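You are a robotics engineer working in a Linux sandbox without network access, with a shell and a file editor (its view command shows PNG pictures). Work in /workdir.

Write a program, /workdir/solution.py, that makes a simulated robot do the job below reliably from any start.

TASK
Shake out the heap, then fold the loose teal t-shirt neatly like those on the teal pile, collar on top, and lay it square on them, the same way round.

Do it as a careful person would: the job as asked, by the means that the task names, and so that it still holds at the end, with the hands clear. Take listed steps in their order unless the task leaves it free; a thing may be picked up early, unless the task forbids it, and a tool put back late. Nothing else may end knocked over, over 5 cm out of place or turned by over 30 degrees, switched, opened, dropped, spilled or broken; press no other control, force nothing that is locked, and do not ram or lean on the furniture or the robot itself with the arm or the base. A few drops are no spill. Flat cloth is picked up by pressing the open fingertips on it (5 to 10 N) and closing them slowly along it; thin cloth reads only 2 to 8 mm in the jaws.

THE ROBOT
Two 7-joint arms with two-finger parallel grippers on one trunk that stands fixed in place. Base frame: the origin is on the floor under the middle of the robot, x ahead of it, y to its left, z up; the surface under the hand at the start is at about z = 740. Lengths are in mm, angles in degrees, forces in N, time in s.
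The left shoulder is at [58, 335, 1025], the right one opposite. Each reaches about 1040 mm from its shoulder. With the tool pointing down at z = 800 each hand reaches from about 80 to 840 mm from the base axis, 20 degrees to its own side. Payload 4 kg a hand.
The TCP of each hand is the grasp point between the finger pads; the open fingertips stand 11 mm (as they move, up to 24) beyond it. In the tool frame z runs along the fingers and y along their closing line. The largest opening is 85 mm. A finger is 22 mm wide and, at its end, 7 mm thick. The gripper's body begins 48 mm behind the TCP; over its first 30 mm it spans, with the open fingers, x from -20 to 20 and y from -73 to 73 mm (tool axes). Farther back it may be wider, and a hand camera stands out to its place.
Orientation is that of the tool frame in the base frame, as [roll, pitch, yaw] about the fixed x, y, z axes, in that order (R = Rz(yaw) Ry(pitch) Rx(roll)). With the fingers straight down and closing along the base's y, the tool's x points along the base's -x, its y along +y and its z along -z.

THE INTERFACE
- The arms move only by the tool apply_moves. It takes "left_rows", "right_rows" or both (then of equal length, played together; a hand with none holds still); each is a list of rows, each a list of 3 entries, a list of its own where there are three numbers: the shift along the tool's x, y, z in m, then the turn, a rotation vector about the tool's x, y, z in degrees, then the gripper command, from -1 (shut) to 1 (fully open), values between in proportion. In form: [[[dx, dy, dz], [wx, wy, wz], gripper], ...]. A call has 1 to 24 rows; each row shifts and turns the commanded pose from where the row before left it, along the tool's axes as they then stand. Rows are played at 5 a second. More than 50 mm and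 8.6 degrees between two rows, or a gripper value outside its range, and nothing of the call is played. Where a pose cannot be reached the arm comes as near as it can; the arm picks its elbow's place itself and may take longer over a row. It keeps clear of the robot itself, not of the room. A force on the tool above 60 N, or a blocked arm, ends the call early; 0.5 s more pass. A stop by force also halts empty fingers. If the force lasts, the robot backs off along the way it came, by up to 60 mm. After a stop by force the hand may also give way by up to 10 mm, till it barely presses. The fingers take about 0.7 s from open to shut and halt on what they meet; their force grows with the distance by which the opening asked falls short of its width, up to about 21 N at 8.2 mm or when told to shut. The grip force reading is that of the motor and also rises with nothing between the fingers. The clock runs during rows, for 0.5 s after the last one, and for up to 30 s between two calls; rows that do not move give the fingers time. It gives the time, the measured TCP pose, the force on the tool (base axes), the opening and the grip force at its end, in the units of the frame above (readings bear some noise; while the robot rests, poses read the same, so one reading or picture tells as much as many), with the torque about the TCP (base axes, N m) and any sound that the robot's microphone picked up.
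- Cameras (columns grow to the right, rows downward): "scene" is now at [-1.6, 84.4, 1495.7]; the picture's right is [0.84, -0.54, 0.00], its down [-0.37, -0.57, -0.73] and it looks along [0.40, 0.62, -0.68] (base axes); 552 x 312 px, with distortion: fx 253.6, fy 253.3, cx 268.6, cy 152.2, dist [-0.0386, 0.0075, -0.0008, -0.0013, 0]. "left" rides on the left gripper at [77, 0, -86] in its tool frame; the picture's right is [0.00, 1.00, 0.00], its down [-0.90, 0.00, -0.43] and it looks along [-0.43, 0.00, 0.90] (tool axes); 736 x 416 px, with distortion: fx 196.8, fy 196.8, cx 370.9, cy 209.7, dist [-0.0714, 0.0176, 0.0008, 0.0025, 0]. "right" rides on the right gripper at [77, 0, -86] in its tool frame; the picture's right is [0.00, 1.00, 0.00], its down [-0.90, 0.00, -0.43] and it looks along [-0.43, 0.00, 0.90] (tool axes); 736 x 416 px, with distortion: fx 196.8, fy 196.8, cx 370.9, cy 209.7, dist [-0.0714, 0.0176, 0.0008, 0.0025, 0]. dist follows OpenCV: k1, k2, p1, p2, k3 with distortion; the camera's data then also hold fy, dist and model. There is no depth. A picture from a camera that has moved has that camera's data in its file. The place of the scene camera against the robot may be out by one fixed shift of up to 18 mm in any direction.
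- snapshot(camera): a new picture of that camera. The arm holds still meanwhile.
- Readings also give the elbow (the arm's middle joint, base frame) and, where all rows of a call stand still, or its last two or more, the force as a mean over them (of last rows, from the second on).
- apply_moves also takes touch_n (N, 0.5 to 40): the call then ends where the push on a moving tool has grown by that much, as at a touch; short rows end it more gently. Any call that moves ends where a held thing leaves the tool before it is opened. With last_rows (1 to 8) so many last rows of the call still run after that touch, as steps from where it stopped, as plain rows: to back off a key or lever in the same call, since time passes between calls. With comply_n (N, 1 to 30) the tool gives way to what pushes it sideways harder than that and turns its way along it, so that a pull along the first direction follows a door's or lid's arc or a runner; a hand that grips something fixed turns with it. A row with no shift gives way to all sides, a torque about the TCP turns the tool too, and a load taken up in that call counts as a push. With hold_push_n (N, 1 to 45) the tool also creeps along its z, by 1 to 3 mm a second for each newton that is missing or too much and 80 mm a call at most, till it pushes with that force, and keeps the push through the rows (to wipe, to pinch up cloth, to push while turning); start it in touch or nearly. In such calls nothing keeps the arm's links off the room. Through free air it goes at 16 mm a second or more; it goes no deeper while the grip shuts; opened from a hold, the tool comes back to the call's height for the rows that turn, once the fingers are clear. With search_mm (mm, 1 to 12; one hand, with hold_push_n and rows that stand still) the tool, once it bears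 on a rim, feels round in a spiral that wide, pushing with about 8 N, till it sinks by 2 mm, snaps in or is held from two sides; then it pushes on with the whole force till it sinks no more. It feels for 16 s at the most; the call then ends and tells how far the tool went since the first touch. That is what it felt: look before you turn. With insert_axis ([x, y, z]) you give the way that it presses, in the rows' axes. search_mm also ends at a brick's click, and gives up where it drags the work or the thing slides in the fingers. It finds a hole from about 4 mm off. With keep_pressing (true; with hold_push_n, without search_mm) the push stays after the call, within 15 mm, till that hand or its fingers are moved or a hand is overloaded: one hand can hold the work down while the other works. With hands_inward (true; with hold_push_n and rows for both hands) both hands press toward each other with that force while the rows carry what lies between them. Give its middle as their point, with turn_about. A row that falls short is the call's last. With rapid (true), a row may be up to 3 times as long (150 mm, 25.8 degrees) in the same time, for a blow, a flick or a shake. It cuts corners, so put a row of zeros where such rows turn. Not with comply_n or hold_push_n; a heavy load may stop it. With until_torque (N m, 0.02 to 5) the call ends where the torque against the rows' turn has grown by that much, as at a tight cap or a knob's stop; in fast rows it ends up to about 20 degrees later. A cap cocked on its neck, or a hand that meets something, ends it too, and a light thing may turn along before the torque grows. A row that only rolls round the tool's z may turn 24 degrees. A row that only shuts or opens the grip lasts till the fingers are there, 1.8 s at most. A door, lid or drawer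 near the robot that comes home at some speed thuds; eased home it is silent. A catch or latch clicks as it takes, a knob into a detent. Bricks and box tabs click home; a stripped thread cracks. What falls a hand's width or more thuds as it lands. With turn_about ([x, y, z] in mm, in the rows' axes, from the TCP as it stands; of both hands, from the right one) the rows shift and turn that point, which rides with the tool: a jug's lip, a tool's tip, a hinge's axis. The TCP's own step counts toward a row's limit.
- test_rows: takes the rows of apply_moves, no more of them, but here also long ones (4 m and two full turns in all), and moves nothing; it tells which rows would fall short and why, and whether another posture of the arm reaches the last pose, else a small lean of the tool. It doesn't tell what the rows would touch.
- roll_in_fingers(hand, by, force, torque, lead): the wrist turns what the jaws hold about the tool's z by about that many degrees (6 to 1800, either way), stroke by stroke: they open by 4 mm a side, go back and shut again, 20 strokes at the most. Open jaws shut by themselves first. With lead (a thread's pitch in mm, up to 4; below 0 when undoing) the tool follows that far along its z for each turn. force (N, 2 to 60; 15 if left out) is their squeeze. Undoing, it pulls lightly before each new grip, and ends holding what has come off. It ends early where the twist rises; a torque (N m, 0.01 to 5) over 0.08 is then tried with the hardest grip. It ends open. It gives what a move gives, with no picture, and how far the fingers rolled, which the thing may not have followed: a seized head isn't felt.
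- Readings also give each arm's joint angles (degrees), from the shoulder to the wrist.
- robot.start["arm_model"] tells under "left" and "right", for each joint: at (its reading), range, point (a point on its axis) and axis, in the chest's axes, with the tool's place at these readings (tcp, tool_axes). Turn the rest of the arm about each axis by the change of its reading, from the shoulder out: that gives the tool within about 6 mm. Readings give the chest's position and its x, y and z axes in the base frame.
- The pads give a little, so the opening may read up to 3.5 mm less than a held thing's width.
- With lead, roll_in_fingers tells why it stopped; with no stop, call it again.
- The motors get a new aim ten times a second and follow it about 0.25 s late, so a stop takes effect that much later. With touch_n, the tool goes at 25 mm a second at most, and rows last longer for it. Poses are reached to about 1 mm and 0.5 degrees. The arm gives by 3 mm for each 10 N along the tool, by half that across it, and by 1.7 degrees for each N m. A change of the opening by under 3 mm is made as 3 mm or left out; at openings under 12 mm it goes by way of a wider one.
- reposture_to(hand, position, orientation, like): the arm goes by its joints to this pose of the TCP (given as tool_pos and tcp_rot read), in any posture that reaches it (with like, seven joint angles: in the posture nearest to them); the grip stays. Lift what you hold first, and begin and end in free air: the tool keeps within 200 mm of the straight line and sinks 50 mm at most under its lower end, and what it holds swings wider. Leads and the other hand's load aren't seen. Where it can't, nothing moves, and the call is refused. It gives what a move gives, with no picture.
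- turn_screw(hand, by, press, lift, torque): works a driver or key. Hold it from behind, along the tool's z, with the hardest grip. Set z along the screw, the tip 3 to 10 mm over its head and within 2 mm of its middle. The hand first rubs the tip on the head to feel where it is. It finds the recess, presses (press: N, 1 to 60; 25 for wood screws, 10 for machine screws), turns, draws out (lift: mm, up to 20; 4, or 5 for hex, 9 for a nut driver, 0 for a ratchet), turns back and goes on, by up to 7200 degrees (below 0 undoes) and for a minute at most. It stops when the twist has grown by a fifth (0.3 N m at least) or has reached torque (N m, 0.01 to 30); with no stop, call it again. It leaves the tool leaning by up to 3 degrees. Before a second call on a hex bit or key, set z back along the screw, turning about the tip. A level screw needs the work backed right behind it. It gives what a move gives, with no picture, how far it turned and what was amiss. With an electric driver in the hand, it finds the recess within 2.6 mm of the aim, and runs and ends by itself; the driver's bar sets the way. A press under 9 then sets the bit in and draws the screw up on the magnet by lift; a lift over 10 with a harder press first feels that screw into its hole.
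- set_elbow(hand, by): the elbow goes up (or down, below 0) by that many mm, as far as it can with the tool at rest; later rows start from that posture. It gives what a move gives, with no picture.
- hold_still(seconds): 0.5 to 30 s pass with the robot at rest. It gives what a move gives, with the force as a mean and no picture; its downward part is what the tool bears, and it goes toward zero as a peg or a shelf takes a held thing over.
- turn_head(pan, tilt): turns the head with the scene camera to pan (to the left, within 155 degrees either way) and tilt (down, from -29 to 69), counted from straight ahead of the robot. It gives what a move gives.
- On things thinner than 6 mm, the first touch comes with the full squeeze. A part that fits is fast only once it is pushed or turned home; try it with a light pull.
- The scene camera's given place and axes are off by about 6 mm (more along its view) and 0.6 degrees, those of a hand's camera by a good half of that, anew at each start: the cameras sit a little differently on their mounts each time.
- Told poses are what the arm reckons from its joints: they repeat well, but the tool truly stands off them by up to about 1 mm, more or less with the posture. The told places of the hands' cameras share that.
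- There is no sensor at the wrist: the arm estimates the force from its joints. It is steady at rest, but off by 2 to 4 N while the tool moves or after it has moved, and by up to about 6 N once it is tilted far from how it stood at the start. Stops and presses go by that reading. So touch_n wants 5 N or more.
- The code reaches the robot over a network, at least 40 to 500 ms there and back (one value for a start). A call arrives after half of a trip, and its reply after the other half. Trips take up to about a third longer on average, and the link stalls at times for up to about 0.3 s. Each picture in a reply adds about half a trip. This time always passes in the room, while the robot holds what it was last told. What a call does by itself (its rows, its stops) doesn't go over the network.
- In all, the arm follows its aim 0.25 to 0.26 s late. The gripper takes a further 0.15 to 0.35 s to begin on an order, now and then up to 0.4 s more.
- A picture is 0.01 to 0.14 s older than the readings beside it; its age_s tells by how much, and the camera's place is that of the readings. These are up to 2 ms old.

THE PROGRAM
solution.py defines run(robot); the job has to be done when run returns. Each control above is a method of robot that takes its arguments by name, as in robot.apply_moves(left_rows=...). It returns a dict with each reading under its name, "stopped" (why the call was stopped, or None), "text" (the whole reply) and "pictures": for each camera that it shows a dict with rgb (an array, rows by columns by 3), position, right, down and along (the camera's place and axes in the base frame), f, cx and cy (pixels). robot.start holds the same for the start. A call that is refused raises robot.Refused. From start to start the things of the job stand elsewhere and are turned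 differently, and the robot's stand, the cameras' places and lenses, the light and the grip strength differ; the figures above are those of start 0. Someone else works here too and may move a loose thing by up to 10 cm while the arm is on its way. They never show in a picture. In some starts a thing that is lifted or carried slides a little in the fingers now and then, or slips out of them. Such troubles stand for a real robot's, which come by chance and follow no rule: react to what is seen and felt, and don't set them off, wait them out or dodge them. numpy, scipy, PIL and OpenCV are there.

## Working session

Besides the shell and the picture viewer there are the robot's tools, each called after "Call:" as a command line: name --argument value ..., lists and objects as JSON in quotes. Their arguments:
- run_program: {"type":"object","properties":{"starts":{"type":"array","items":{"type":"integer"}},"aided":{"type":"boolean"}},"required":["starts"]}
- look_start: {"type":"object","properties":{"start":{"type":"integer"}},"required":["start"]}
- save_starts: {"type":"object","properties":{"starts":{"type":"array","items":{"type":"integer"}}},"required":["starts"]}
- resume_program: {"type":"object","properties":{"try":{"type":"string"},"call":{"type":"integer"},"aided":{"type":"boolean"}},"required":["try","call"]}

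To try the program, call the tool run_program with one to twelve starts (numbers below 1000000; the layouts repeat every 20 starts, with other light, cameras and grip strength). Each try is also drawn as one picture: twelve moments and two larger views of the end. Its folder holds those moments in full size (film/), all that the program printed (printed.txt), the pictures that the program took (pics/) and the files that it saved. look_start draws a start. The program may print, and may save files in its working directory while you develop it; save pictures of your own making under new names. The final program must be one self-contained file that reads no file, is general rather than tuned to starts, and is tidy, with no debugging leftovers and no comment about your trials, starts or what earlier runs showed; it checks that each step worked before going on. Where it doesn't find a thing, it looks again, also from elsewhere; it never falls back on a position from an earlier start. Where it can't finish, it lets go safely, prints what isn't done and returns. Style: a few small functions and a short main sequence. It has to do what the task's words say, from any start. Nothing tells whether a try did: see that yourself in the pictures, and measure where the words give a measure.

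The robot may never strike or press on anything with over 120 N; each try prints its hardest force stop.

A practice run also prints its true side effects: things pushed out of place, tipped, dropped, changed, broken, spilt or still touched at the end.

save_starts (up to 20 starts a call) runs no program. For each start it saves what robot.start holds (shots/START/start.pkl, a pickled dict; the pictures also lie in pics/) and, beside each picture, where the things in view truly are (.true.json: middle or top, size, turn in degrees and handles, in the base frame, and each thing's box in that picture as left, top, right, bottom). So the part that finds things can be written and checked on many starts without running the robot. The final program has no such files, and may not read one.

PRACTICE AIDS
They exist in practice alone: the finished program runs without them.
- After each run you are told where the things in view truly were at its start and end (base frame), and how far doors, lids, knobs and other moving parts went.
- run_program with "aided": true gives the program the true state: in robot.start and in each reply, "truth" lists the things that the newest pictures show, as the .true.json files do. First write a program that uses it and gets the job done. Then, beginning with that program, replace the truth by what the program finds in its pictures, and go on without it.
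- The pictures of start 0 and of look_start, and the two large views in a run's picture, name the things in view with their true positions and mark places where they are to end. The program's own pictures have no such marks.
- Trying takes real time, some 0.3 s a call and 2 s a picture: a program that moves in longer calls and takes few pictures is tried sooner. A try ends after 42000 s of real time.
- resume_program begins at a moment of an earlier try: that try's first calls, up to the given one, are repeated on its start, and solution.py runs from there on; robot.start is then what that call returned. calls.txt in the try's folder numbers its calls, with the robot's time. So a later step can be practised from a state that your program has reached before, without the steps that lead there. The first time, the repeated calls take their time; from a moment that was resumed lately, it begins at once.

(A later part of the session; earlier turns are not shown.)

Call:
run_program --starts '[96,97,98,99,100,101,102,103,104,105,106,107]' --aided false

```text
start 96: the program ran to its end; ended at 278 s after 126 calls; force stops 0; side effects: none; picture: runs/019_start96/film.png
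truly, at the start (base frame, mm): teal t-shirt middle [526.0, 439.0, 772.0], its own corners (two of the hem, then the upper outer ends) [[465.0, 420.0, 742.0], [537.0, 442.0, 741.0], [639.0, 397.0, 741.0], [510.0, 356.0, 741.0]], the middle of its top edge [617.0, 362.0, 744.0], 18% lying open; folded teal t-shirt middle [514.0, 746.0, 771.0], turned -87.0 degrees; folded teal t-shirt middle [524.0, 752.0, 750.0], turned -90.0 degrees
truly, at the end (base frame, mm): teal t-shirt middle [508.0, 760.0, 794.0], its own corners (two of the hem, then the upper outer ends) [[609.0, 794.0, 800.0], [628.0, 709.0, 798.0], [522.0, 795.0, 792.0], [520.0, 717.0, 800.0]], the middle of its top edge [617.0, 765.0, 793.0], 28% lying open; folded teal t-shirt middle [511.0, 757.0, 771.0], turned -86.0 degrees; folded teal t-shirt middle [524.0, 757.0, 750.0], turned -88.0 degrees
Shaken out by the heap
Shaken out by the tip
Shaken out by the ends
Shaken out by the top
Shaken out by the side
The shirt lies folded on the pile.

start 97: the program ran to its end; ended at 400 s after 178 calls; force stops 0; side effects: none; picture: runs/019_start97/film.png
truly, at the start (base frame, mm): teal t-shirt middle [563.0, 429.0, 772.0], its own corners (two of the hem, then the upper outer ends) [[627.0, 438.0, 742.0], [552.0, 427.0, 741.0], [458.0, 487.0, 741.0], [591.0, 507.0, 741.0]], the middle of its top edge [485.0, 518.0, 744.0], 18% lying open; folded teal t-shirt middle [453.0, 721.0, 771.0], turned -93.0 degrees; folded teal t-shirt middle [462.0, 722.0, 750.0], turned -95.0 degrees
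truly, at the end (base frame, mm): teal t-shirt middle [439.0, 728.0, 794.0], its own corners (two of the hem, then the upper outer ends) [[548.0, 772.0, 800.0], [559.0, 670.0, 791.0], [464.0, 759.0, 786.0], [464.0, 712.0, 802.0]], the middle of its top edge [553.0, 712.0, 788.0], 28% lying open; folded teal t-shirt middle [449.0, 725.0, 771.0], turned -91.0 degrees; folded teal t-shirt middle [457.0, 720.0, 750.0], turned -92.0 degrees
Shaken out by the heap
Shaken out by the tip
Shaken out by the ends
Shaken out by the top
Shaken out by the side
Shaken out by the hem
Shaken out by the top
Shaken out by the side
Shaken out by the top
Shaken out by the side
The shirt lies folded on the pile.

start 98: the program ran to its end; ended at 849 s after 350 calls; force stops 0; side effects: none; picture: runs/019_start98/film.png
truly, at the start (base frame, mm): teal t-shirt middle [526.0, 439.0, 772.0], its own corners (two of the hem, then the upper outer ends) [[464.0, 422.0, 742.0], [537.0, 442.0, 741.0], [638.0, 394.0, 741.0], [508.0, 357.0, 741.0]], the middle of its top edge [614.0, 360.0, 744.0], 18% lying open; folded teal t-shirt middle [513.0, 870.0, 771.0], turned -63.0 degrees; folded teal t-shirt middle [520.0, 879.0, 750.0], turned -66.0 degrees
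truly, at the end (base frame, mm): teal t-shirt middle [493.0, 878.0, 795.0], its own corners (two of the hem, then the upper outer ends) [[532.0, 978.0, 790.0], [611.0, 922.0, 798.0], [471.0, 950.0, 797.0], [526.0, 861.0, 796.0]], the middle of its top edge [561.0, 929.0, 787.0], 26% lying open; folded teal t-shirt middle [506.0, 868.0, 771.0], turned -60.0 degrees; folded teal t-shirt middle [519.0, 871.0, 750.0], turned -61.0 degrees
Shaken out by the heap
Shaken out by the tip
Shaken out by the ends
Shaken out by the corner
Shaken out by the top
Shaken out by the side
Shaken out by the hem
Shaken out by the top
Shaken out by the side
Shaken out by the top
Shaken out by the side
Shaken out by the hem
Shaken out by the top
Shaken out by the side
Shaken out by the hem
Shaken out by the top
Shaken out by the side
Shaken out by the hem
Shaken out by the top
Shaken out by the tip
Shaken out by the ends
Shaken out by the top
Shaken out by the side
Shaken out by the hem
Shaken out by the top
Shaken out by the side
The shirt lies folded on the pile.

start 99: the program ran to its end; ended at 821 s after 345 calls; force stops 0; side effects: none; picture: runs/019_start99/film.png
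truly, at the start (base frame, mm): teal t-shirt middle [542.0, 441.0, 770.0], its own corners (two of the hem, then the upper outer ends) [[532.0, 521.0, 742.0], [512.0, 440.0, 745.0], [459.0, 420.0, 741.0], [603.0, 526.0, 741.0]], the middle of its top edge [557.0, 341.0, 749.0], 17% lying open; folded teal t-shirt middle [444.0, 737.0, 771.0], turned -93.0 degrees; folded teal t-shirt middle [453.0, 738.0, 750.0], turned -95.0 degrees
truly, at the end (base frame, mm): teal t-shirt middle [519.0, 191.0, 745.0], its own corners (two of the hem, then the upper outer ends) [[761.0, 372.0, 745.0], [761.0, 19.0, 755.0], [369.0, -54.0, 751.0], [364.0, 435.0, 746.0]], the middle of its top edge [457.0, 194.0, 749.0], 84% lying open
Shaken out by the heap
Shaken out by the tip
Shaken out by the ends
Shaken out by the corner
Shaken out by the corner
Shaken out by the top
Shaken out by the side
The shirt has not come to lie neatly on the pile; starting afresh.
Shaken out by the tip
Shaken out by the corner
Shaken out by the tip
Shaken out by the ends
Shaken out by the corner
Shaken out by the hem
Shaken out by the hem
Shaken out by the hem
Shaken out by the hem
Shaken out by the hem
Shaken out by the side
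Shaken out by the tip
Shaken out by the ends
Shaken out by the corner
Shaken out by the top
Shaken out by the side
Shaken out by the hem
Shaken out by the top
Not done: the shirt would not lie flat

start 100: the program ran to its end; ended at 829 s after 319 calls; force stops 0; side effects: none; picture: runs/019_start100/film.png
truly, at the start (base frame, mm): teal t-shirt middle [551.0, 436.0, 770.0], its own corners (two of the hem, then the upper outer ends) [[631.0, 429.0, 742.0], [557.0, 466.0, 745.0], [549.0, 522.0, 741.0], [621.0, 358.0, 741.0]], the middle of its top edge [451.0, 444.0, 749.0], 17% lying open; folded teal t-shirt middle [480.0, 846.0, 771.0], turned -68.0 degrees; folded teal t-shirt middle [488.0, 856.0, 750.0], turned -71.0 degrees
truly, at the end (base frame, mm): teal t-shirt middle [461.0, 228.0, 750.0], its own corners (two of the hem, then the upper outer ends) [[601.0, 87.0, 744.0], [357.0, -16.0, 742.0], [601.0, 204.0, 759.0], [533.0, 423.0, 743.0]], the middle of its top edge [421.0, 393.0, 742.0], 49% lying open
Shaken out by the heap
Shaken out by the tip
Shaken out by the ends
Shaken out by the corner
Shaken out by the hem
Shaken out by the top
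Shaken out by the side
Shaken out by the top
Shaken out by the side
The half fold has come out crooked; starting afresh.
Shaken out by the heap
Shaken out by the tip
Shaken out by the ends
Shaken out by the corner
Shaken out by the top
Shaken out by the side
The half fold has come out crooked; starting afresh.
Shaken out by the heap
Shaken out by the tip
Shaken out by the ends
Shaken out by the corner
Shaken out by the corner
Shaken out by the tip
Shaken out by the corner
Shaken out by the top
Shaken out by the tip
Shaken out by the ends
Not done: the shirt would not lie flat

start 101: the program ran to its end; ended at 498 s after 182 calls; force stops 0; side effects: none; picture: runs/019_start101/film.png
truly, at the start (base frame, mm): teal t-shirt middle [540.0, 440.0, 770.0], its own corners (two of the hem, then the upper outer ends) [[500.0, 509.0, 742.0], [512.0, 427.0, 745.0], [471.0, 388.0, 741.0], [564.0, 542.0, 741.0]], the middle of its top edge [592.0, 353.0, 749.0], 17% lying open
truly, at the end (base frame, mm): teal t-shirt middle [448.0, 838.0, 794.0], its own corners (two of the hem, then the upper outer ends) [[554.0, 850.0, 793.0], [549.0, 769.0, 798.0], [474.0, 837.0, 792.0], [426.0, 810.0, 800.0]], the middle of its top edge [554.0, 795.0, 793.0], 28% lying open; folded teal t-shirt middle [451.0, 833.0, 771.0], turned -104.0 degrees; folded teal t-shirt middle [459.0, 822.0, 750.0], turned -105.0 degrees
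Shaken out by the heap
Shaken out by the tip
Shaken out by the ends
Shaken out by the hem
Shaken out by the top
Shaken out by the side
Shaken out by the hem
Shaken out by the top
Shaken out by the side
Shaken out by the top
Shaken out by the side
The shirt lies folded on the pile.

start 102: the program ran to its end; ended at 363 s after 158 calls; force stops 0; side effects: none; picture: runs/019_start102/film.png
truly, at the start (base frame, mm): teal t-shirt middle [542.0, 441.0, 770.0], its own corners (two of the hem, then the upper outer ends) [[533.0, 521.0, 742.0], [512.0, 440.0, 745.0], [459.0, 421.0, 741.0], [604.0, 525.0, 741.0]], the middle of its top edge [556.0, 341.0, 749.0], 17% lying open; folded teal t-shirt middle [517.0, 807.0, 771.0], turned -73.0 degrees; folded teal t-shirt middle [526.0, 820.0, 750.0], turned -76.0 degrees
truly, at the end (base frame, mm): teal t-shirt middle [503.0, 818.0, 794.0], its own corners (two of the hem, then the upper outer ends) [[597.0, 903.0, 802.0], [631.0, 823.0, 794.0], [518.0, 838.0, 790.0], [495.0, 806.0, 799.0]], the middle of its top edge [611.0, 849.0, 789.0], 28% lying open; folded teal t-shirt middle [508.0, 812.0, 771.0], turned -70.0 degrees; folded teal t-shirt middle [520.0, 815.0, 750.0], turned -71.0 degrees
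Shaken out by the heap
Shaken out by the tip
Shaken out by the ends
Shaken out by the corner
Shaken out by the top
Shaken out by the side
Shaken out by the top
Shaken out by the side
The shirt lies folded on the pile.

start 103: the program ran to its end; ended at 477 s after 198 calls; force stops 0; side effects: none; picture: runs/019_start103/film.png
truly, at the start (base frame, mm): teal t-shirt middle [545.0, 428.0, 770.0], its own corners (two of the hem, then the upper outer ends) [[524.0, 351.0, 742.0], [574.0, 417.0, 745.0], [630.0, 415.0, 741.0], [456.0, 374.0, 741.0]], the middle of its top edge [571.0, 526.0, 749.0], 18% lying open; folded teal t-shirt middle [464.0, 852.0, 771.0], turned -73.0 degrees; folded teal t-shirt middle [474.0, 865.0, 750.0], turned -76.0 degrees
truly, at the end (base frame, mm): teal t-shirt middle [445.0, 854.0, 794.0], its own corners (two of the hem, then the upper outer ends) [[530.0, 923.0, 787.0], [579.0, 847.0, 794.0], [457.0, 839.0, 789.0], [440.0, 824.0, 810.0]], the middle of its top edge [554.0, 890.0, 788.0], 28% lying open; folded teal t-shirt middle [457.0, 856.0, 771.0], turned -69.0 degrees; folded teal t-shirt middle [470.0, 860.0, 750.0], turned -71.0 degrees
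Shaken out by the heap
Shaken out by the tip
Shaken out by the ends
Shaken out by the corner
Shaken out by the hem
Shaken out by the top
Shaken out by the side
Shaken out by the hem
Shaken out by the top
Shaken out by the side
Shaken out by the top
Shaken out by the side
The shirt lies folded on the pile.

start 104: the program ran to its end; ended at 491 s after 211 calls; force stops 0; side effects: none; picture: runs/019_start104/film.png
truly, at the start (base frame, mm): teal t-shirt middle [547.0, 429.0, 770.0], its own corners (two of the hem, then the upper outer ends) [[540.0, 349.0, 742.0], [577.0, 423.0, 745.0], [633.0, 432.0, 741.0], [469.0, 358.0, 741.0]], the middle of its top edge [553.0, 529.0, 749.0], 17% lying open; folded teal t-shirt middle [475.0, 861.0, 771.0], turned -101.0 degrees; folded teal t-shirt middle [484.0, 857.0, 750.0], turned -103.0 degrees
truly, at the end (base frame, mm): teal t-shirt middle [468.0, 879.0, 793.0], its own corners (two of the hem, then the upper outer ends) [[587.0, 904.0, 801.0], [582.0, 810.0, 792.0], [487.0, 898.0, 788.0], [481.0, 839.0, 792.0]], the middle of its top edge [577.0, 850.0, 790.0], 29% lying open; folded teal t-shirt middle [469.0, 870.0, 771.0], turned -98.0 degrees; folded teal t-shirt middle [479.0, 858.0, 750.0], turned -99.0 degrees
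Shaken out by the heap
Shaken out by the tip
Shaken out by the ends
Shaken out by the corner
Shaken out by the hem
Shaken out by the top
Shaken out by the side
Shaken out by the hem
Shaken out by the top
Shaken out by the side
Shaken out by the hem
Shaken out by the top
Shaken out by the side
The shirt lies folded on the pile.

start 105: the program ran to its end; ended at 564 s after 256 calls; force stops 0; side effects: none; picture: runs/019_start105/film.png
truly, at the start (base frame, mm): teal t-shirt middle [544.0, 454.0, 772.0], its own corners (two of the hem, then the upper outer ends) [[512.0, 510.0, 742.0], [550.0, 444.0, 741.0], [529.0, 335.0, 741.0], [461.0, 451.0, 741.0]], the middle of its top edge [490.0, 349.0, 744.0], 18% lying open
truly, at the end (base frame, mm): teal t-shirt middle [459.0, 728.0, 795.0], its own corners (two of the hem, then the upper outer ends) [[542.0, 799.0, 806.0], [595.0, 749.0, 786.0], [446.0, 814.0, 794.0], [466.0, 717.0, 793.0]], the middle of its top edge [571.0, 764.0, 792.0], 25% lying open; folded teal t-shirt middle [465.0, 726.0, 771.0], turned -66.0 degrees; folded teal t-shirt middle [475.0, 728.0, 750.0], turned -69.0 degrees
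Shaken out by the heap
Shaken out by the tip
Shaken out by the ends
Shaken out by the corner
Shaken out by the top
Shaken out by the side
The half fold has come out crooked; starting afresh.
Shaken out by the heap
Shaken out by the tip
Shaken out by the ends
Shaken out by the corner
Shaken out by the hem
Shaken out by the top
Shaken out by the side
The shirt lies folded on the pile.

start 106: the program ran to its end; ended at 522 s after 218 calls; force stops 0; side effects: none; picture: runs/019_start106/film.png
truly, at the start (base frame, mm): teal t-shirt middle [545.0, 442.0, 770.0], its own corners (two of the hem, then the upper outer ends) [[575.0, 516.0, 742.0], [518.0, 455.0, 745.0], [462.0, 463.0, 741.0], [640.0, 486.0, 741.0]], the middle of its top edge [510.0, 347.0, 749.0], 17% lying open; folded teal t-shirt middle [479.0, 759.0, 771.0], turned -69.0 degrees; folded teal t-shirt middle [488.0, 770.0, 750.0], turned -71.0 degrees
truly, at the end (base frame, mm): teal t-shirt middle [448.0, 751.0, 796.0], its own corners (two of the hem, then the upper outer ends) [[531.0, 865.0, 789.0], [554.0, 767.0, 787.0], [453.0, 780.0, 787.0], [436.0, 732.0, 790.0]], the middle of its top edge [569.0, 785.0, 783.0], 28% lying open; folded teal t-shirt middle [471.0, 763.0, 771.0], turned -67.0 degrees; folded teal t-shirt middle [481.0, 762.0, 750.0], turned -68.0 degrees
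Shaken out by the heap
Shaken out by the tip
Shaken out by the corner
Shaken out by the hem
Shaken out by the top
Shaken out by the side
Shaken out by the hem
Shaken out by the side
Shaken out by the top
Shaken out by the side
Shaken out by the top
Shaken out by the side
Shaken out by the top
Shaken out by the side
The shirt lies folded on the pile.

start 107: the program ran to its end; ended at 304 s after 126 calls; force stops 0; side effects: none; picture: runs/019_start107/film.png
truly, at the start (base frame, mm): teal t-shirt middle [563.0, 430.0, 772.0], its own corners (two of the hem, then the upper outer ends) [[626.0, 442.0, 742.0], [552.0, 428.0, 741.0], [455.0, 482.0, 741.0], [587.0, 510.0, 741.0]], the middle of its top edge [481.0, 515.0, 744.0], 18% lying open; folded teal t-shirt middle [507.0, 743.0, 771.0], turned -61.0 degrees; folded teal t-shirt middle [513.0, 752.0, 750.0], turned -64.0 degrees
truly, at the end (base frame, mm): teal t-shirt middle [485.0, 734.0, 795.0], its own corners (two of the hem, then the upper outer ends) [[544.0, 818.0, 801.0], [603.0, 764.0, 791.0], [487.0, 776.0, 790.0], [494.0, 681.0, 799.0]], the middle of its top edge [585.0, 782.0, 788.0], 26% lying open; folded teal t-shirt middle [498.0, 744.0, 771.0], turned -58.0 degrees; folded teal t-shirt middle [506.0, 745.0, 750.0], turned -60.0 degrees
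Shaken out by the heap
Shaken out by the tip
Shaken out by the ends
Shaken out by the top
Shaken out by the side
The shirt lies folded on the pile.
```

```bash
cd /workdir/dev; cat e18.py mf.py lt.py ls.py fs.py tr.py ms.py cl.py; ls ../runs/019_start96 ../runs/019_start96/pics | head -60
```

```text
# true end data of run 018: middle, hem0, hem1, sl0, sl1, neck, top pile (x,y,turned), lower pile, start top pile
import numpy as np
D={
84:([461,878,795],[[570,895,799],[563,829,802],[490,890,801],[450,840,794]],[558,844,791],[468,867,-97],[478,857,-98],[475,861,-101]),
85:([439,725,793],[[529,804,796],[574,734,797],[438,777,792],[460,692,793]],[548,765,793],[453,727,-64],[463,728,-65],[468,722,-69]),
86:([473,768,793],[[544,845,798],[610,764,792],[452,794,791],[444,749,795]],[584,794,788],[476,762,-68],[486,764,-70],[479,759,-69]),
87:([480,755,794],[[560,832,792],[596,773,789],[487,802,798],[524,729,799]],[579,808,799],[498,750,-58],[506,752,-61],[506,743,-61]),
88:([481,850,800],[[623,865,797],[472,870,783],[488,834,782],[451,826,785]],[607,832,800],[500,839,-111],[507,833,-112],None),
89:([475,884,797],[[609,926,805],[587,823,806],[436,910,786],[444,885,801]],[577,895,787],[503,878,-101],[514,864,-101],[505,873,-104]),
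90:([425,874,794],[[550,907,794],[537,814,793],[457,950,794],[413,837,800]],[533,848,796],[446,864,-97],[454,855,-97],[444,856,-99]),
91:([439,780,796],[[544,857,813],[548,778,807],[428,802,797],[436,732,794]],[542,785,805],[453,777,-93],[461,771,-95],[460,769,-96]),
92:([406,838,794],[[503,870,797],[515,787,797],[428,824,786],[446,846,801]],[521,835,789],[413,834,-88],[424,832,-89],None),
93:([477,798,795],[[598,808,795],[598,755,796],[500,846,805],[487,797,790]],[570,763,796],[484,790,-98],[484,779,-102],[477,779,-101]),
94:([490,716,793],[[542,829,800],[590,748,796],[493,747,796],[518,675,804]],[566,799,792],[500,721,-54],[508,723,-57],[508,717,-58]),
95:([446,737,793],[[559,765,788],[567,684,792],[440,779,789],[454,712,790]],[559,722,788],[454,729,-86],[465,728,-89],[463,717,-90]),
}
# mf.py RUN starts : last picture of the pile in the true frame of the top pile shirt
import sys,glob,tv,cv2,numpy as np,importlib
m=tv.m; run=sys.argv[1]; D=importlib.import_module('e'+run[1:]).D; R=[]; K=.72 if len(sys.argv)<9 else .85; box=(-165,165,-150,150)
for s in map(int,sys.argv[2:]):
    mid,c,neck,top,low,st=D[s]; pose=np.array([top[0],top[1],top[2]+90.]); lo=np.array([low[0],low[1],low[2]+90.])
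    f=sorted(glob.glob(f'/workdir/runs/{run}_start{s}/pics/*_left.png'))[-1]
    im=tv.crop(tv.load(f),pose,54,K,box); im=np.clip(im*(122/np.median(im[im.min(2)>20])),0,255).astype(np.uint8)
    px=lambda p:np.int32(np.c_[-box[2]-p[:,1],box[1]-p[:,0]]/K)
    O=m.mirrored([(-122,107.5),(122,107.5)])
    for k,col,q in ((0,(255,60,60),pose),(1,(255,255,0),lo)):
        o=m.local(m.placed(O,q),pose)
        for a,b in zip(o,np.roll(o,1,0)):
            for p in px(np.linspace(a,b,80 if k==0 else 30)): im[p[1]%im.shape[0],p[0]%im.shape[1]]=col
    cc=m.local(np.array([x[:2] for x in c+[neck]],float),pose)
    for i,p in enumerate(px(cc)): cv2.circle(im,tuple(map(int,p)),2,[(255,160,0),(255,0,255),(255,255,255)][i//2],-1)
    print(s,'mean',m.local(np.array(mid[:2],float),pose).round(),'hem',cc[:2].round().tolist(),'sleeve',cc[2:4].round().tolist(),'neck',cc[4].round(),'z',mid[2],neck[2],'lower',m.local(lo[:2],pose).round(),'moved',None if st is None else (np.subtract(top,st)).tolist())
    cv2.putText(im,str(s),(3,14),0,.5,(255,255,0)); R.append(im)
n=4 if len(R)>6 else 3; R+=[R[0]*0]*(-len(R)%n); cv2.imwrite('/tmp/a.jpg',np.vstack([np.hstack(R[i:i+n]) for i in range(0,len(R),n)])[...,::-1],[1,93])
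# lt.py RUN starts: table + sheet of the lays of a clean run
import sys,cl,tv,cv2,numpy as np,pickle,os
m=tv.m; run=sys.argv[1]; A={}
for s in sys.argv[2:]:
    names=[l.split()[-1] if l.startswith('Shaken') else '*' for l in open(f'/workdir/runs/{run}_start{s}/printed.txt')]
    K=[(f,p) for f,c,p in cl.kinds(run,s) if c=='left' and abs(p[1]-231)<9 and p[2]>1320]
    seq=['start']+names[:names.index('*')]
    A[s]=[]
    for n,(f,p) in zip(seq,K):
        pic=tv.load(f); P=m.patches(pic,3,most=600)
        P=max(P,key=lambda q:q.area); pose,sc=m.fit(P,m.SHIRT)
        e=(m.misfit(P,m.SHIRT,pose)[0],m.misfit(P,m.TRUNK,pose)[1],m.misfit(P,m.BODY,pose)[1],m.misfit(P,m.YOKE,pose)[1])
        A[s].append((n,f,pose,sc,e,P.area,P.face_up))
        print(s,len(A[s])-1,n.ljust(6),'up  ' if P.face_up else 'down',pose.round(),'%.2f'%sc,'out %d trunk %d body %d yoke %d'%e,int(P.area/1000),flush=True)
pickle.dump(A,open('/tmp/lt_%s_%s.pkl'%(run,sys.argv[2]),'wb'))
import sys,pickle,glob,tv,cv2,numpy as np,fs
m=tv.m; A={}
for f in glob.glob('/tmp/lt_%s_*.pkl'%sys.argv[1]): A.update(pickle.load(open(f,'rb')))
R=[]; K=2.1
for a in sys.argv[2:]:
    s,n=a.split('.'); name,f,pose,sc,e,area,up=A[s][int(n)]
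    im=fs.norm_(tv.crop(tv.load(f),pose,5,K,(-40,510,-300,300)))
    O=np.int32(np.c_[300-m.SHIRT[:,1],510-m.SHIRT[:,0]]/K); ov=im.copy(); cv2.polylines(ov,[O],True,(255,60,60)); im=cv2.addWeighted(im,.5,ov,.5,0)
    cv2.putText(im,'%s %s o%d t%d b%d y%d'%(a,name,*e),(3,13),0,.45,(255,255,0)); R.append(im)
R+=[R[0]*0]*(-len(R)%5); cv2.imwrite('/tmp/a.jpg',np.vstack([np.hstack(R[i:i+5]) for i in range(0,len(R),5)])[...,::-1],[1,92])
# fs.py RUN s[.attempt].. : flat, side1, strip, packet, lift, laid
import sys,cl,tv,cv2,numpy as np,os
m=tv.m; run=sys.argv[1]; rows=[]
def norm_(im): return np.clip(im*(122/np.median(im[im.min(2)>20])),0,255).astype(np.uint8)
def stages(run,s):
    K=cl.kinds(run,s); out=[]
    for i,(f,c,p) in enumerate(K):
        if c=='right':
            j=i+1
            while j<len(K) and not (K[j][1]=='left' and abs(K[j][2][1]-231)<9 and K[j][2][2]>1320): j+=1
            out.append((K[i-3:i],K[i],K[i+1:j]))
    return out
if __name__=='__main__':
  for a in sys.argv[2:]:
    s,n=(a+'.-1').split('.')[:2]; pre,r,post=stages(run,s)[int(n)]; T=[]
    for f,c,p in pre:
        im=norm_(tv.crop(tv.load(f),(535,-10,90),5,2.,(-70,530,-290,290))); cv2.putText(im,a+' '+os.path.basename(f)[:3],(3,14),0,.5,(255,255,0)); T.append(im)
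    pk=[post[0]]+[k for k in post if k[1]=='left' and k[2][2]<1000][-1:]
    c0=post[0][2]
    for f,c,p in pk:
        im=norm_(tv.crop(tv.load(f),(c0[0]-35,c0[1],90),12,1.,(-150,150,-140,140))); cv2.putText(im,os.path.basename(f)[:3],(3,14),0,.5,(255,255,0)); T.append(im)
    T+=[T[-1]*0]*(5-len(T)); rows.append(np.hstack(T))
  cv2.imwrite('/tmp/a.jpg',np.vstack(rows)[...,::-1],[1,92])
# tr.py RUN s.. : scene sightings of the transfer, rectified
import sys,cl,tv,cv2,numpy as np,os,fs
m=tv.m; run=sys.argv[1]; rows=[]
for a in sys.argv[2:]:
    s,n=(a+'.-1').split('.')[:2]; pre,r,post=fs.stages(run,s)[int(n)]; T=[]
    i=[k for k,e in enumerate(post) if e[1]=='scene']; pf=post[i[0]-1]
    pic=tv.load(pf[0]); found=[(p,m.pile_pose(p)) for p in m.patches(pic,33,True,215) if p.face_up]; pile=min(found,key=lambda f:abs(f[1][1]-360))[1]
    txt=[]
    for k,z in [(i[0]-1,33)]+[(k,41 if k==i[0] else 77) for k in i]+[(i[-1]+1,55)]:
        f=post[k][0]; pic=tv.load(f); im=fs.norm_(tv.crop(pic,pile,z,1.25,(-165,185,-145,145))); cv2.putText(im,a+' '+os.path.basename(f)[:3],(3,14),0,.5,(255,255,0)); T.append(im)
        P=[p for p in m.patches(pic,z,True,pile[1]-147,pile[1]+170) if p.face_up]
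        if P: txt.append('%s a%d'%(m.print_place(P[0],pile).round(),len(P[0].print)*6.25))
        O=m.mirrored([(-118,104),(118,104)]); cv2.polylines(im,[np.int32(np.c_[145-O[:,1],185-O[:,0]]/1.25)],True,(255,60,60))
    print(a,pile.round(),' | '.join(txt))
    T=T[:-1]+[T[-1]*0]*(6-len(T))+T[-1:]; rows.append(np.hstack(T))
cv2.imwrite('/tmp/a.jpg',np.vstack(rows)[...,::-1],[1,92])
# ms.py RUN s.. : measures of every attempt with the present main.py
import sys,cl,tv,cv2,numpy as np,os,fs,pickle
m=tv.m; run=sys.argv[1]; OUT={}
for s in sys.argv[2:]:
  for n,(pre,r,post) in enumerate(fs.stages(run,s)):
    if len(pre)<3 or any(k[1]!='left' or k[2][2]<1320 for k in pre): continue
    P=[max(m.patches(tv.load(k[0]),z,most=560),key=lambda q:q.area) for k,z in zip(pre,(3,5,5))]
    pose=m.fit(P[0],m.SHIRT)[0]; patch=P[2]
    t='%s.%d lay o%d t%d b%d y%d'%(s,n,m.misfit(P[0],m.SHIRT,pose)[0],*(m.misfit(P[0],o,pose)[1] for o in (m.TRUNK,m.BODY,m.YOKE)))
    hem,chest=(m.placed((x,patch.sides(pose,x).mean()),pose) for x in (60,380)); ps=np.array([*hem,m.heading(chest-hem)])
    ps[:2]=m.placed((m.collar_end(patch,ps)-m.COLLAR,0),ps)
    rim=m.local(patch.rim,ps); top=rim[rim[:,0]>m.COLLAR-4]
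    t+=' | strip out %d w %d %d %d hem %s turn %.0f col %.0f'%(m.misfit(patch,m.STRIP,ps)[0],*(np.ptp(patch.sides(ps,x)) for x in (60,230,380)),patch.ends(ps,-1,(-74,0,74)).round(),ps[2]-pose[2],(top[:,1].min()+top[:,1].max())/2)
    c=post[0]
    if c[1]=='left' and c[2][2]<1200:
        pk=min(m.patches(tv.load(c[0]),12,True,most=400),key=lambda p:abs(p.centre[1]-70)); pp=m.fit(pk,m.PACKET,np.array([*pk.centre,ps[2]]))[0]
        t+=' | packet out %d size %s turn %.0f ends %s'%(m.misfit(pk,m.PACKET,pp)[0],np.ptp(m.local(pk.rim,pp),axis=0).round(),pp[2]-ps[2],pk.ends(pp,1,(-66,76)).round())
        t+=' n%d'%sum(k[1]=='left' and 1100<k[2][2]<1200 and k[2][1]<150 for k in post)
    print(t,flush=True)
# clean-run helper: the lay pictures of a start with the hold that came before each
import sys,glob,tv,cv2,numpy as np,pickle,os
m=tv.m
def pics(run,s): return sorted(f for f in glob.glob(f'/workdir/runs/{run}_start{s}/pics/*.png') if '/000_' not in f)
def kinds(run,s):
    out=[]
    for f in pics(run,s):
        import json; p=json.load(open(f[:-4]+'.json')); out.append((f,f.split('_')[-1][:-4],np.array(p['position']).round()))
    return out
if __name__=='__main__':
    for f,c,p in kinds(sys.argv[1],sys.argv[2]): print(os.path.basename(f),p)
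../runs/019_start96:
calls.txt
film
film.png
pics
printed.txt
solution.py

../runs/019_start96/pics:
000_left.json
000_left.png
000_right.json
000_right.png
000_scene.json
000_scene.png
005_left.json
005_left.png
007_left.json
007_left.png
019_left.json
019_left.png
032_left.json
032_left.png
046_left.json
046_left.png
060_left.json
060_left.png
073_left.json
073_left.png
085_left.json
085_left.png
095_left.json
095_left.png
104_right.json
104_right.png
109_left.json
109_left.png
112_left.json
112_left.png
120_left.json
120_left.png
121_scene.json
121_scene.png
123_left.json
123_left.png
135_left.json
135_left.png
140_scene.json
140_scene.png
143_scene.json
143_scene.png
147_left.json
147_left.png
155_left.json
155_left.png
```

```bash
cd /workdir/dev; cat > e19.py <<'E'
# true end data of run 019
D={
96:([508,760,794],[[609,794,800],[628,709,798],[522,795,792],[520,717,800]],[617,765,793],[511,757,-86],[524,757,-88],[514,746,-87]),
97:([439,728,794],[[548,772,800],[559,670,791],[464,759,786],[464,712,802]],[553,712,788],[449,725,-91],[457,720,-92],[453,721,-93]),
98:([493,878,795],[[532,978,790],[611,922,798],[471,950,797],[526,861,796]],[561,929,787],[506,868,-60],[519,871,-61],[513,870,-63]),
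101:([448,838,794],[[554,850,793],[549,769,798],[474,837,792],[426,810,800]],[554,795,793],[451,833,-104],[459,822,-105],None),
102:([503,818,794],[[597,903,802],[631,823,794],[518,838,790],[495,806,799]],[611,849,789],[508,812,-70],[520,815,-71],[517,807,-73]),
103:([445,854,794],[[530,923,787],[579,847,794],[457,839,789],[440,824,810]],[554,890,788],[457,856,-69],[470,860,-71],[464,852,-73]),
104:([468,879,793],[[587,904,801],[582,810,792],[487,898,788],[481,839,792]],[577,850,790],[469,870,-98],[479,858,-99],[475,861,-101]),
105:([459,728,795],[[542,799,806],[595,749,786],[446,814,794],[466,717,793]],[571,764,792],[465,726,-66],[475,728,-69],None),
106:([448,751,796],[[531,865,789],[554,767,787],[453,780,787],[436,732,790]],[569,785,783],[471,763,-67],[481,762,-68],[479,759,-69]),
107:([485,734,795],[[544,818,801],[603,764,791],[487,776,790],[494,681,799]],[585,782,788],[498,744,-58],[506,745,-60],[507,743,-61]),
}
E
python mf.py 019 96 97 98 101 102 103 104 105 106 107
```

```text
96 mean [-3.  3.] hem [[100.0, 30.0], [113.0, -56.0]] sleeve [[14.0, 37.0], [6.0, -41.0]] neck [106.   1.] z 794 793 lower [13. -1.] moved [-3, 11, 1]
97 mean [-10.   3.] hem [[98.0, 49.0], [111.0, -53.0]] sleeve [[14.0, 34.0], [15.0, -13.0]] neck [104. -11.] z 794 788 lower [ 8. -5.] moved [-4, 4, 2]
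98 mean [-6. 15.] hem [[78.0, 82.0], [118.0, -6.0]] sleeve [[11.0, 89.0], [14.0, -16.0]] neck [78. 25.] z 795 787 lower [13. -4.] moved [-7, -2, 3]
101 mean [-4.  4.] hem [[96.0, 41.0], [111.0, -38.0]] sleeve [[21.0, 9.0], [-19.0, -28.0]] neck [109. -12.] z 794 793 lower [10. -9.] moved None
102 mean [-3.  7.] hem [[115.0, 55.0], [119.0, -32.0]] sleeve [[18.0, 21.0], [-14.0, -1.0]] neck [109.  -0.] z 794 789 lower [12. -1.] moved [-9, 5, 3]
103 mean [-12.   2.] hem [[92.0, 36.0], [111.0, -52.0]] sleeve [[-6.0, -16.0], [-27.0, -24.0]] neck [103.  -3.] z 794 788 lower [14. -1.] moved [-7, 4, 4]
104 mean [-2.  9.] hem [[112.0, 50.0], [120.0, -44.0]] sleeve [[14.0, 30.0], [16.0, -29.0]] neck [110.  -5.] z 793 790 lower [ 12. -10.] moved [-6, 9, 3]
105 mean [-5.  4.] hem [[100.0, 35.0], [128.0, -32.0]] sleeve [[18.0, 88.0], [-3.0, -9.0]] neck [112.  -8.] z 795 792 lower [10. -2.] moved None
106 mean [-26.  -2.] hem [[95.0, 70.0], [78.0, -29.0]] sleeve [[-10.0, 23.0], [-44.0, -15.0]] neck [ 99. -18.] z 796 783 lower [ 9. -5.] moved [-8, 4, 2]
107 mean [-16.  -2.] hem [[78.0, 38.0], [100.0, -39.0]] sleeve [[8.0, 33.0], [-37.0, -51.0]] neck [ 94. -14.] z 795 788 lower [ 7. -3.] moved [-9, 1, 3]
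```

View /tmp/a.jpg

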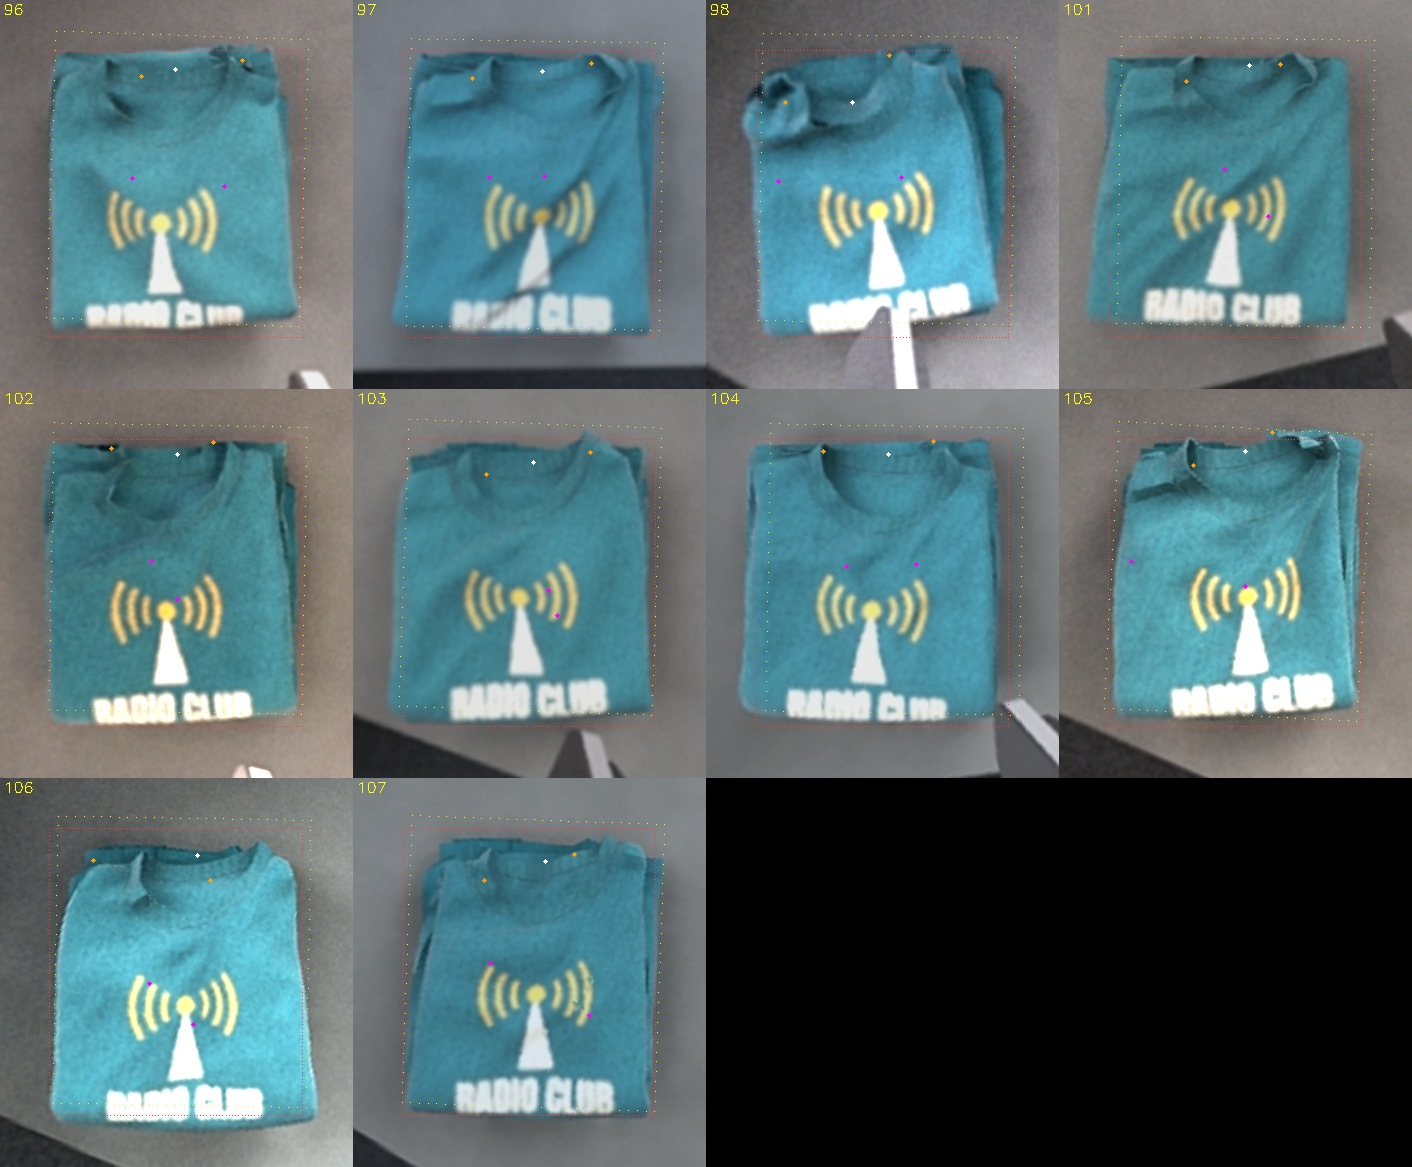

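```bash
cd /workdir/dev; cat tv.py; (python ms.py 019 96 97 98 99 100 101 > /tmp/m1.txt &  python ms.py 019 102 103 104 105 106 107 > /tmp/m2.txt; wait); cat /tmp/m1.txt /tmp/m2.txt; python fs.py 019 100.0 100.1 105.0 99.0
```

```text
import sys,glob,re,json,cv2,numpy as np,importlib.util
sp=importlib.util.spec_from_file_location('m','/workdir/dev/main.py'); m=importlib.util.module_from_spec(sp); sp.loader.exec_module(m)
def load(f):
    p=json.load(open(f[:-4]+'.json')); p={k:(np.array(v) if isinstance(v,list) else v) for k,v in p.items()}; p['rgb']=cv2.imread(f)[...,::-1].copy(); return p
def lays(run,s):
    "pictures of the lay notes, in order, with truth"
    d=f'/workdir/runs/{run}_start{s}'; F=sorted(f for f in glob.glob(d+'/pics/*.png') if '/000_' not in f); k=-1; out=[]; n=0
    for l in open(d+'/log.txt'):
        if ' snap' in l: k+=1; t=l
        if l.startswith('##') and not l.startswith(('## hold','## release')): n+=1; out.append((n,l.split()[1],F[k],t))
    return out
def crop(p,pose,z=5,k=1.,box=(-60,540,-330,330)):
    u,v=np.meshgrid(np.arange(box[2],box[3],k),np.arange(box[1],box[0],-k)); xy=m.placed(np.dstack([v,-u]),np.array(pose,float))
    import geo
    q=geo.project(p,np.c_[xy.reshape(-1,2),np.full(u.size,740.5+z)]).reshape(*u.shape,2).astype(np.float32)
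    return cv2.remap(p['rgb'],q[...,0],q[...,1],cv2.INTER_CUBIC)
if __name__=='__main__':
    R=[]
    for a in sys.argv[2:]:
        s,n=map(int,a.split('.')); e=[x for x in lays(sys.argv[1],s) if x[0]==n][0]; p=load(e[2]); P=max(m.patches(p),key=lambda q:q.area); pose,_=m.fit(P,m.SHIRT)
        im=crop(p,pose); im=np.clip(im*(120/np.median(im)),0,255).astype(np.uint8)
        for g in range(0,501,100): im[540-g,::4]=255,255,0
        for g in range(-300,301,100): im[::4,330+g]=255,255,0
        cv2.polylines(im,[np.int32(np.c_[330-m.SHIRT[:,1],540-m.SHIRT[:,0]])],True,(255,60,60)); cv2.putText(im,a,(5,20),0,.6,(255,255,0)); R.append(im)
    R+=[R[0]*0]*(-len(R)%3); cv2.imwrite('/tmp/a.jpg',np.vstack([np.hstack(R[i:i+3]) for i in range(0,len(R),3)])[...,::-1])
96.0 lay o8 t8 b2 y2 | strip out 6 w 192 197 194 hem [-4. -0. -4.] turn 1 col 5 | packet out 8 size [243. 205.] turn -2 ends [109. 111.] n2
97.0 lay o15 t2 b7 y7 | strip out 14 w 214 210 193 hem [-3.  0. -3.] turn 0 col 12 | packet out 22 size [259. 223.] turn 0 ends [124. 130.] n2
98.0 lay o14 t34 b24 y4 | strip out 10 w 178 189 183 hem [19. 11. -2.] turn -0 col 7 | packet out 14 size [250. 208.] turn -6 ends [104. 113.] n2
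99.0 lay o14 t21 b10 y2 | strip out 16 w 171 207 201 hem [ 26.  -2. -16.] turn -3 col -2 | packet out 12 size [247. 207.] turn 2 ends [113. 110.] n2
100.0 lay o8 t7 b9 y9 | strip out 16 w 214 227 217 hem [ 5.  5. -2.] turn -1 col 23 | packet out 38 size [257. 240.] turn -4 ends [121. 122.] n1
100.1 lay o17 t5 b10 y10 | strip out 16 w 194 218 213 hem [9. 8. 2.] turn 0 col 17 | packet out 36 size [256. 236.] turn -3 ends [114. 124.] n1
101.0 lay o16 t10 b2 y2 | strip out 8 w 200 207 202 hem [ 2.  3. -4.] turn -0 col 7 | packet out 16 size [250. 215.] turn 1 ends [113. 115.] n2
102.0 lay o12 t12 b2 y-2 | strip out 8 w 196 207 200 hem [-1. -2. -7.] turn -0 col -0 | packet out 16 size [245. 214.] turn -0 ends [113. 110.] n2
103.0 lay o7 t14 b10 y4 | strip out 8 w 195 205 197 hem [ 9. 13.  4.] turn -0 col 11 | packet out 16 size [254. 213.] turn 2 ends [113. 118.] n2
104.0 lay o12 t4 b7 y7 | strip out 14 w 206 209 203 hem [ -8.  -4. -12.] turn 0 col 1 | packet out 18 size [254. 221.] turn -2 ends [120. 119.] n2
105.0 lay o8 t4 b9 y9 | strip out 12 w 209 221 212 hem [5. 8. 1.] turn -0 col 20 | packet out 30 size [260. 235.] turn -1 ends [121. 125.] n1
105.1 lay o14 t7 b8 y2 | strip out 10 w 181 192 183 hem [ 2.  1. -2.] turn 0 col 11 | packet out 16 size [254. 202.] turn -0 ends [118. 124.] n2
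106.0 lay o8 t18 b18 y6 | strip out 8 w 175 211 204 hem [44. 14. 13.] turn -1 col -5 | packet out 22 size [260. 216.] turn -2 ends [127. 123.] n2
107.0 lay o14 t5 b13 y13 | strip out 8 w 194 202 180 hem [15. 15.  8.] turn 0 col 8 | packet out 20 size [245. 220.] turn -0 ends [113. 117.] n2
```

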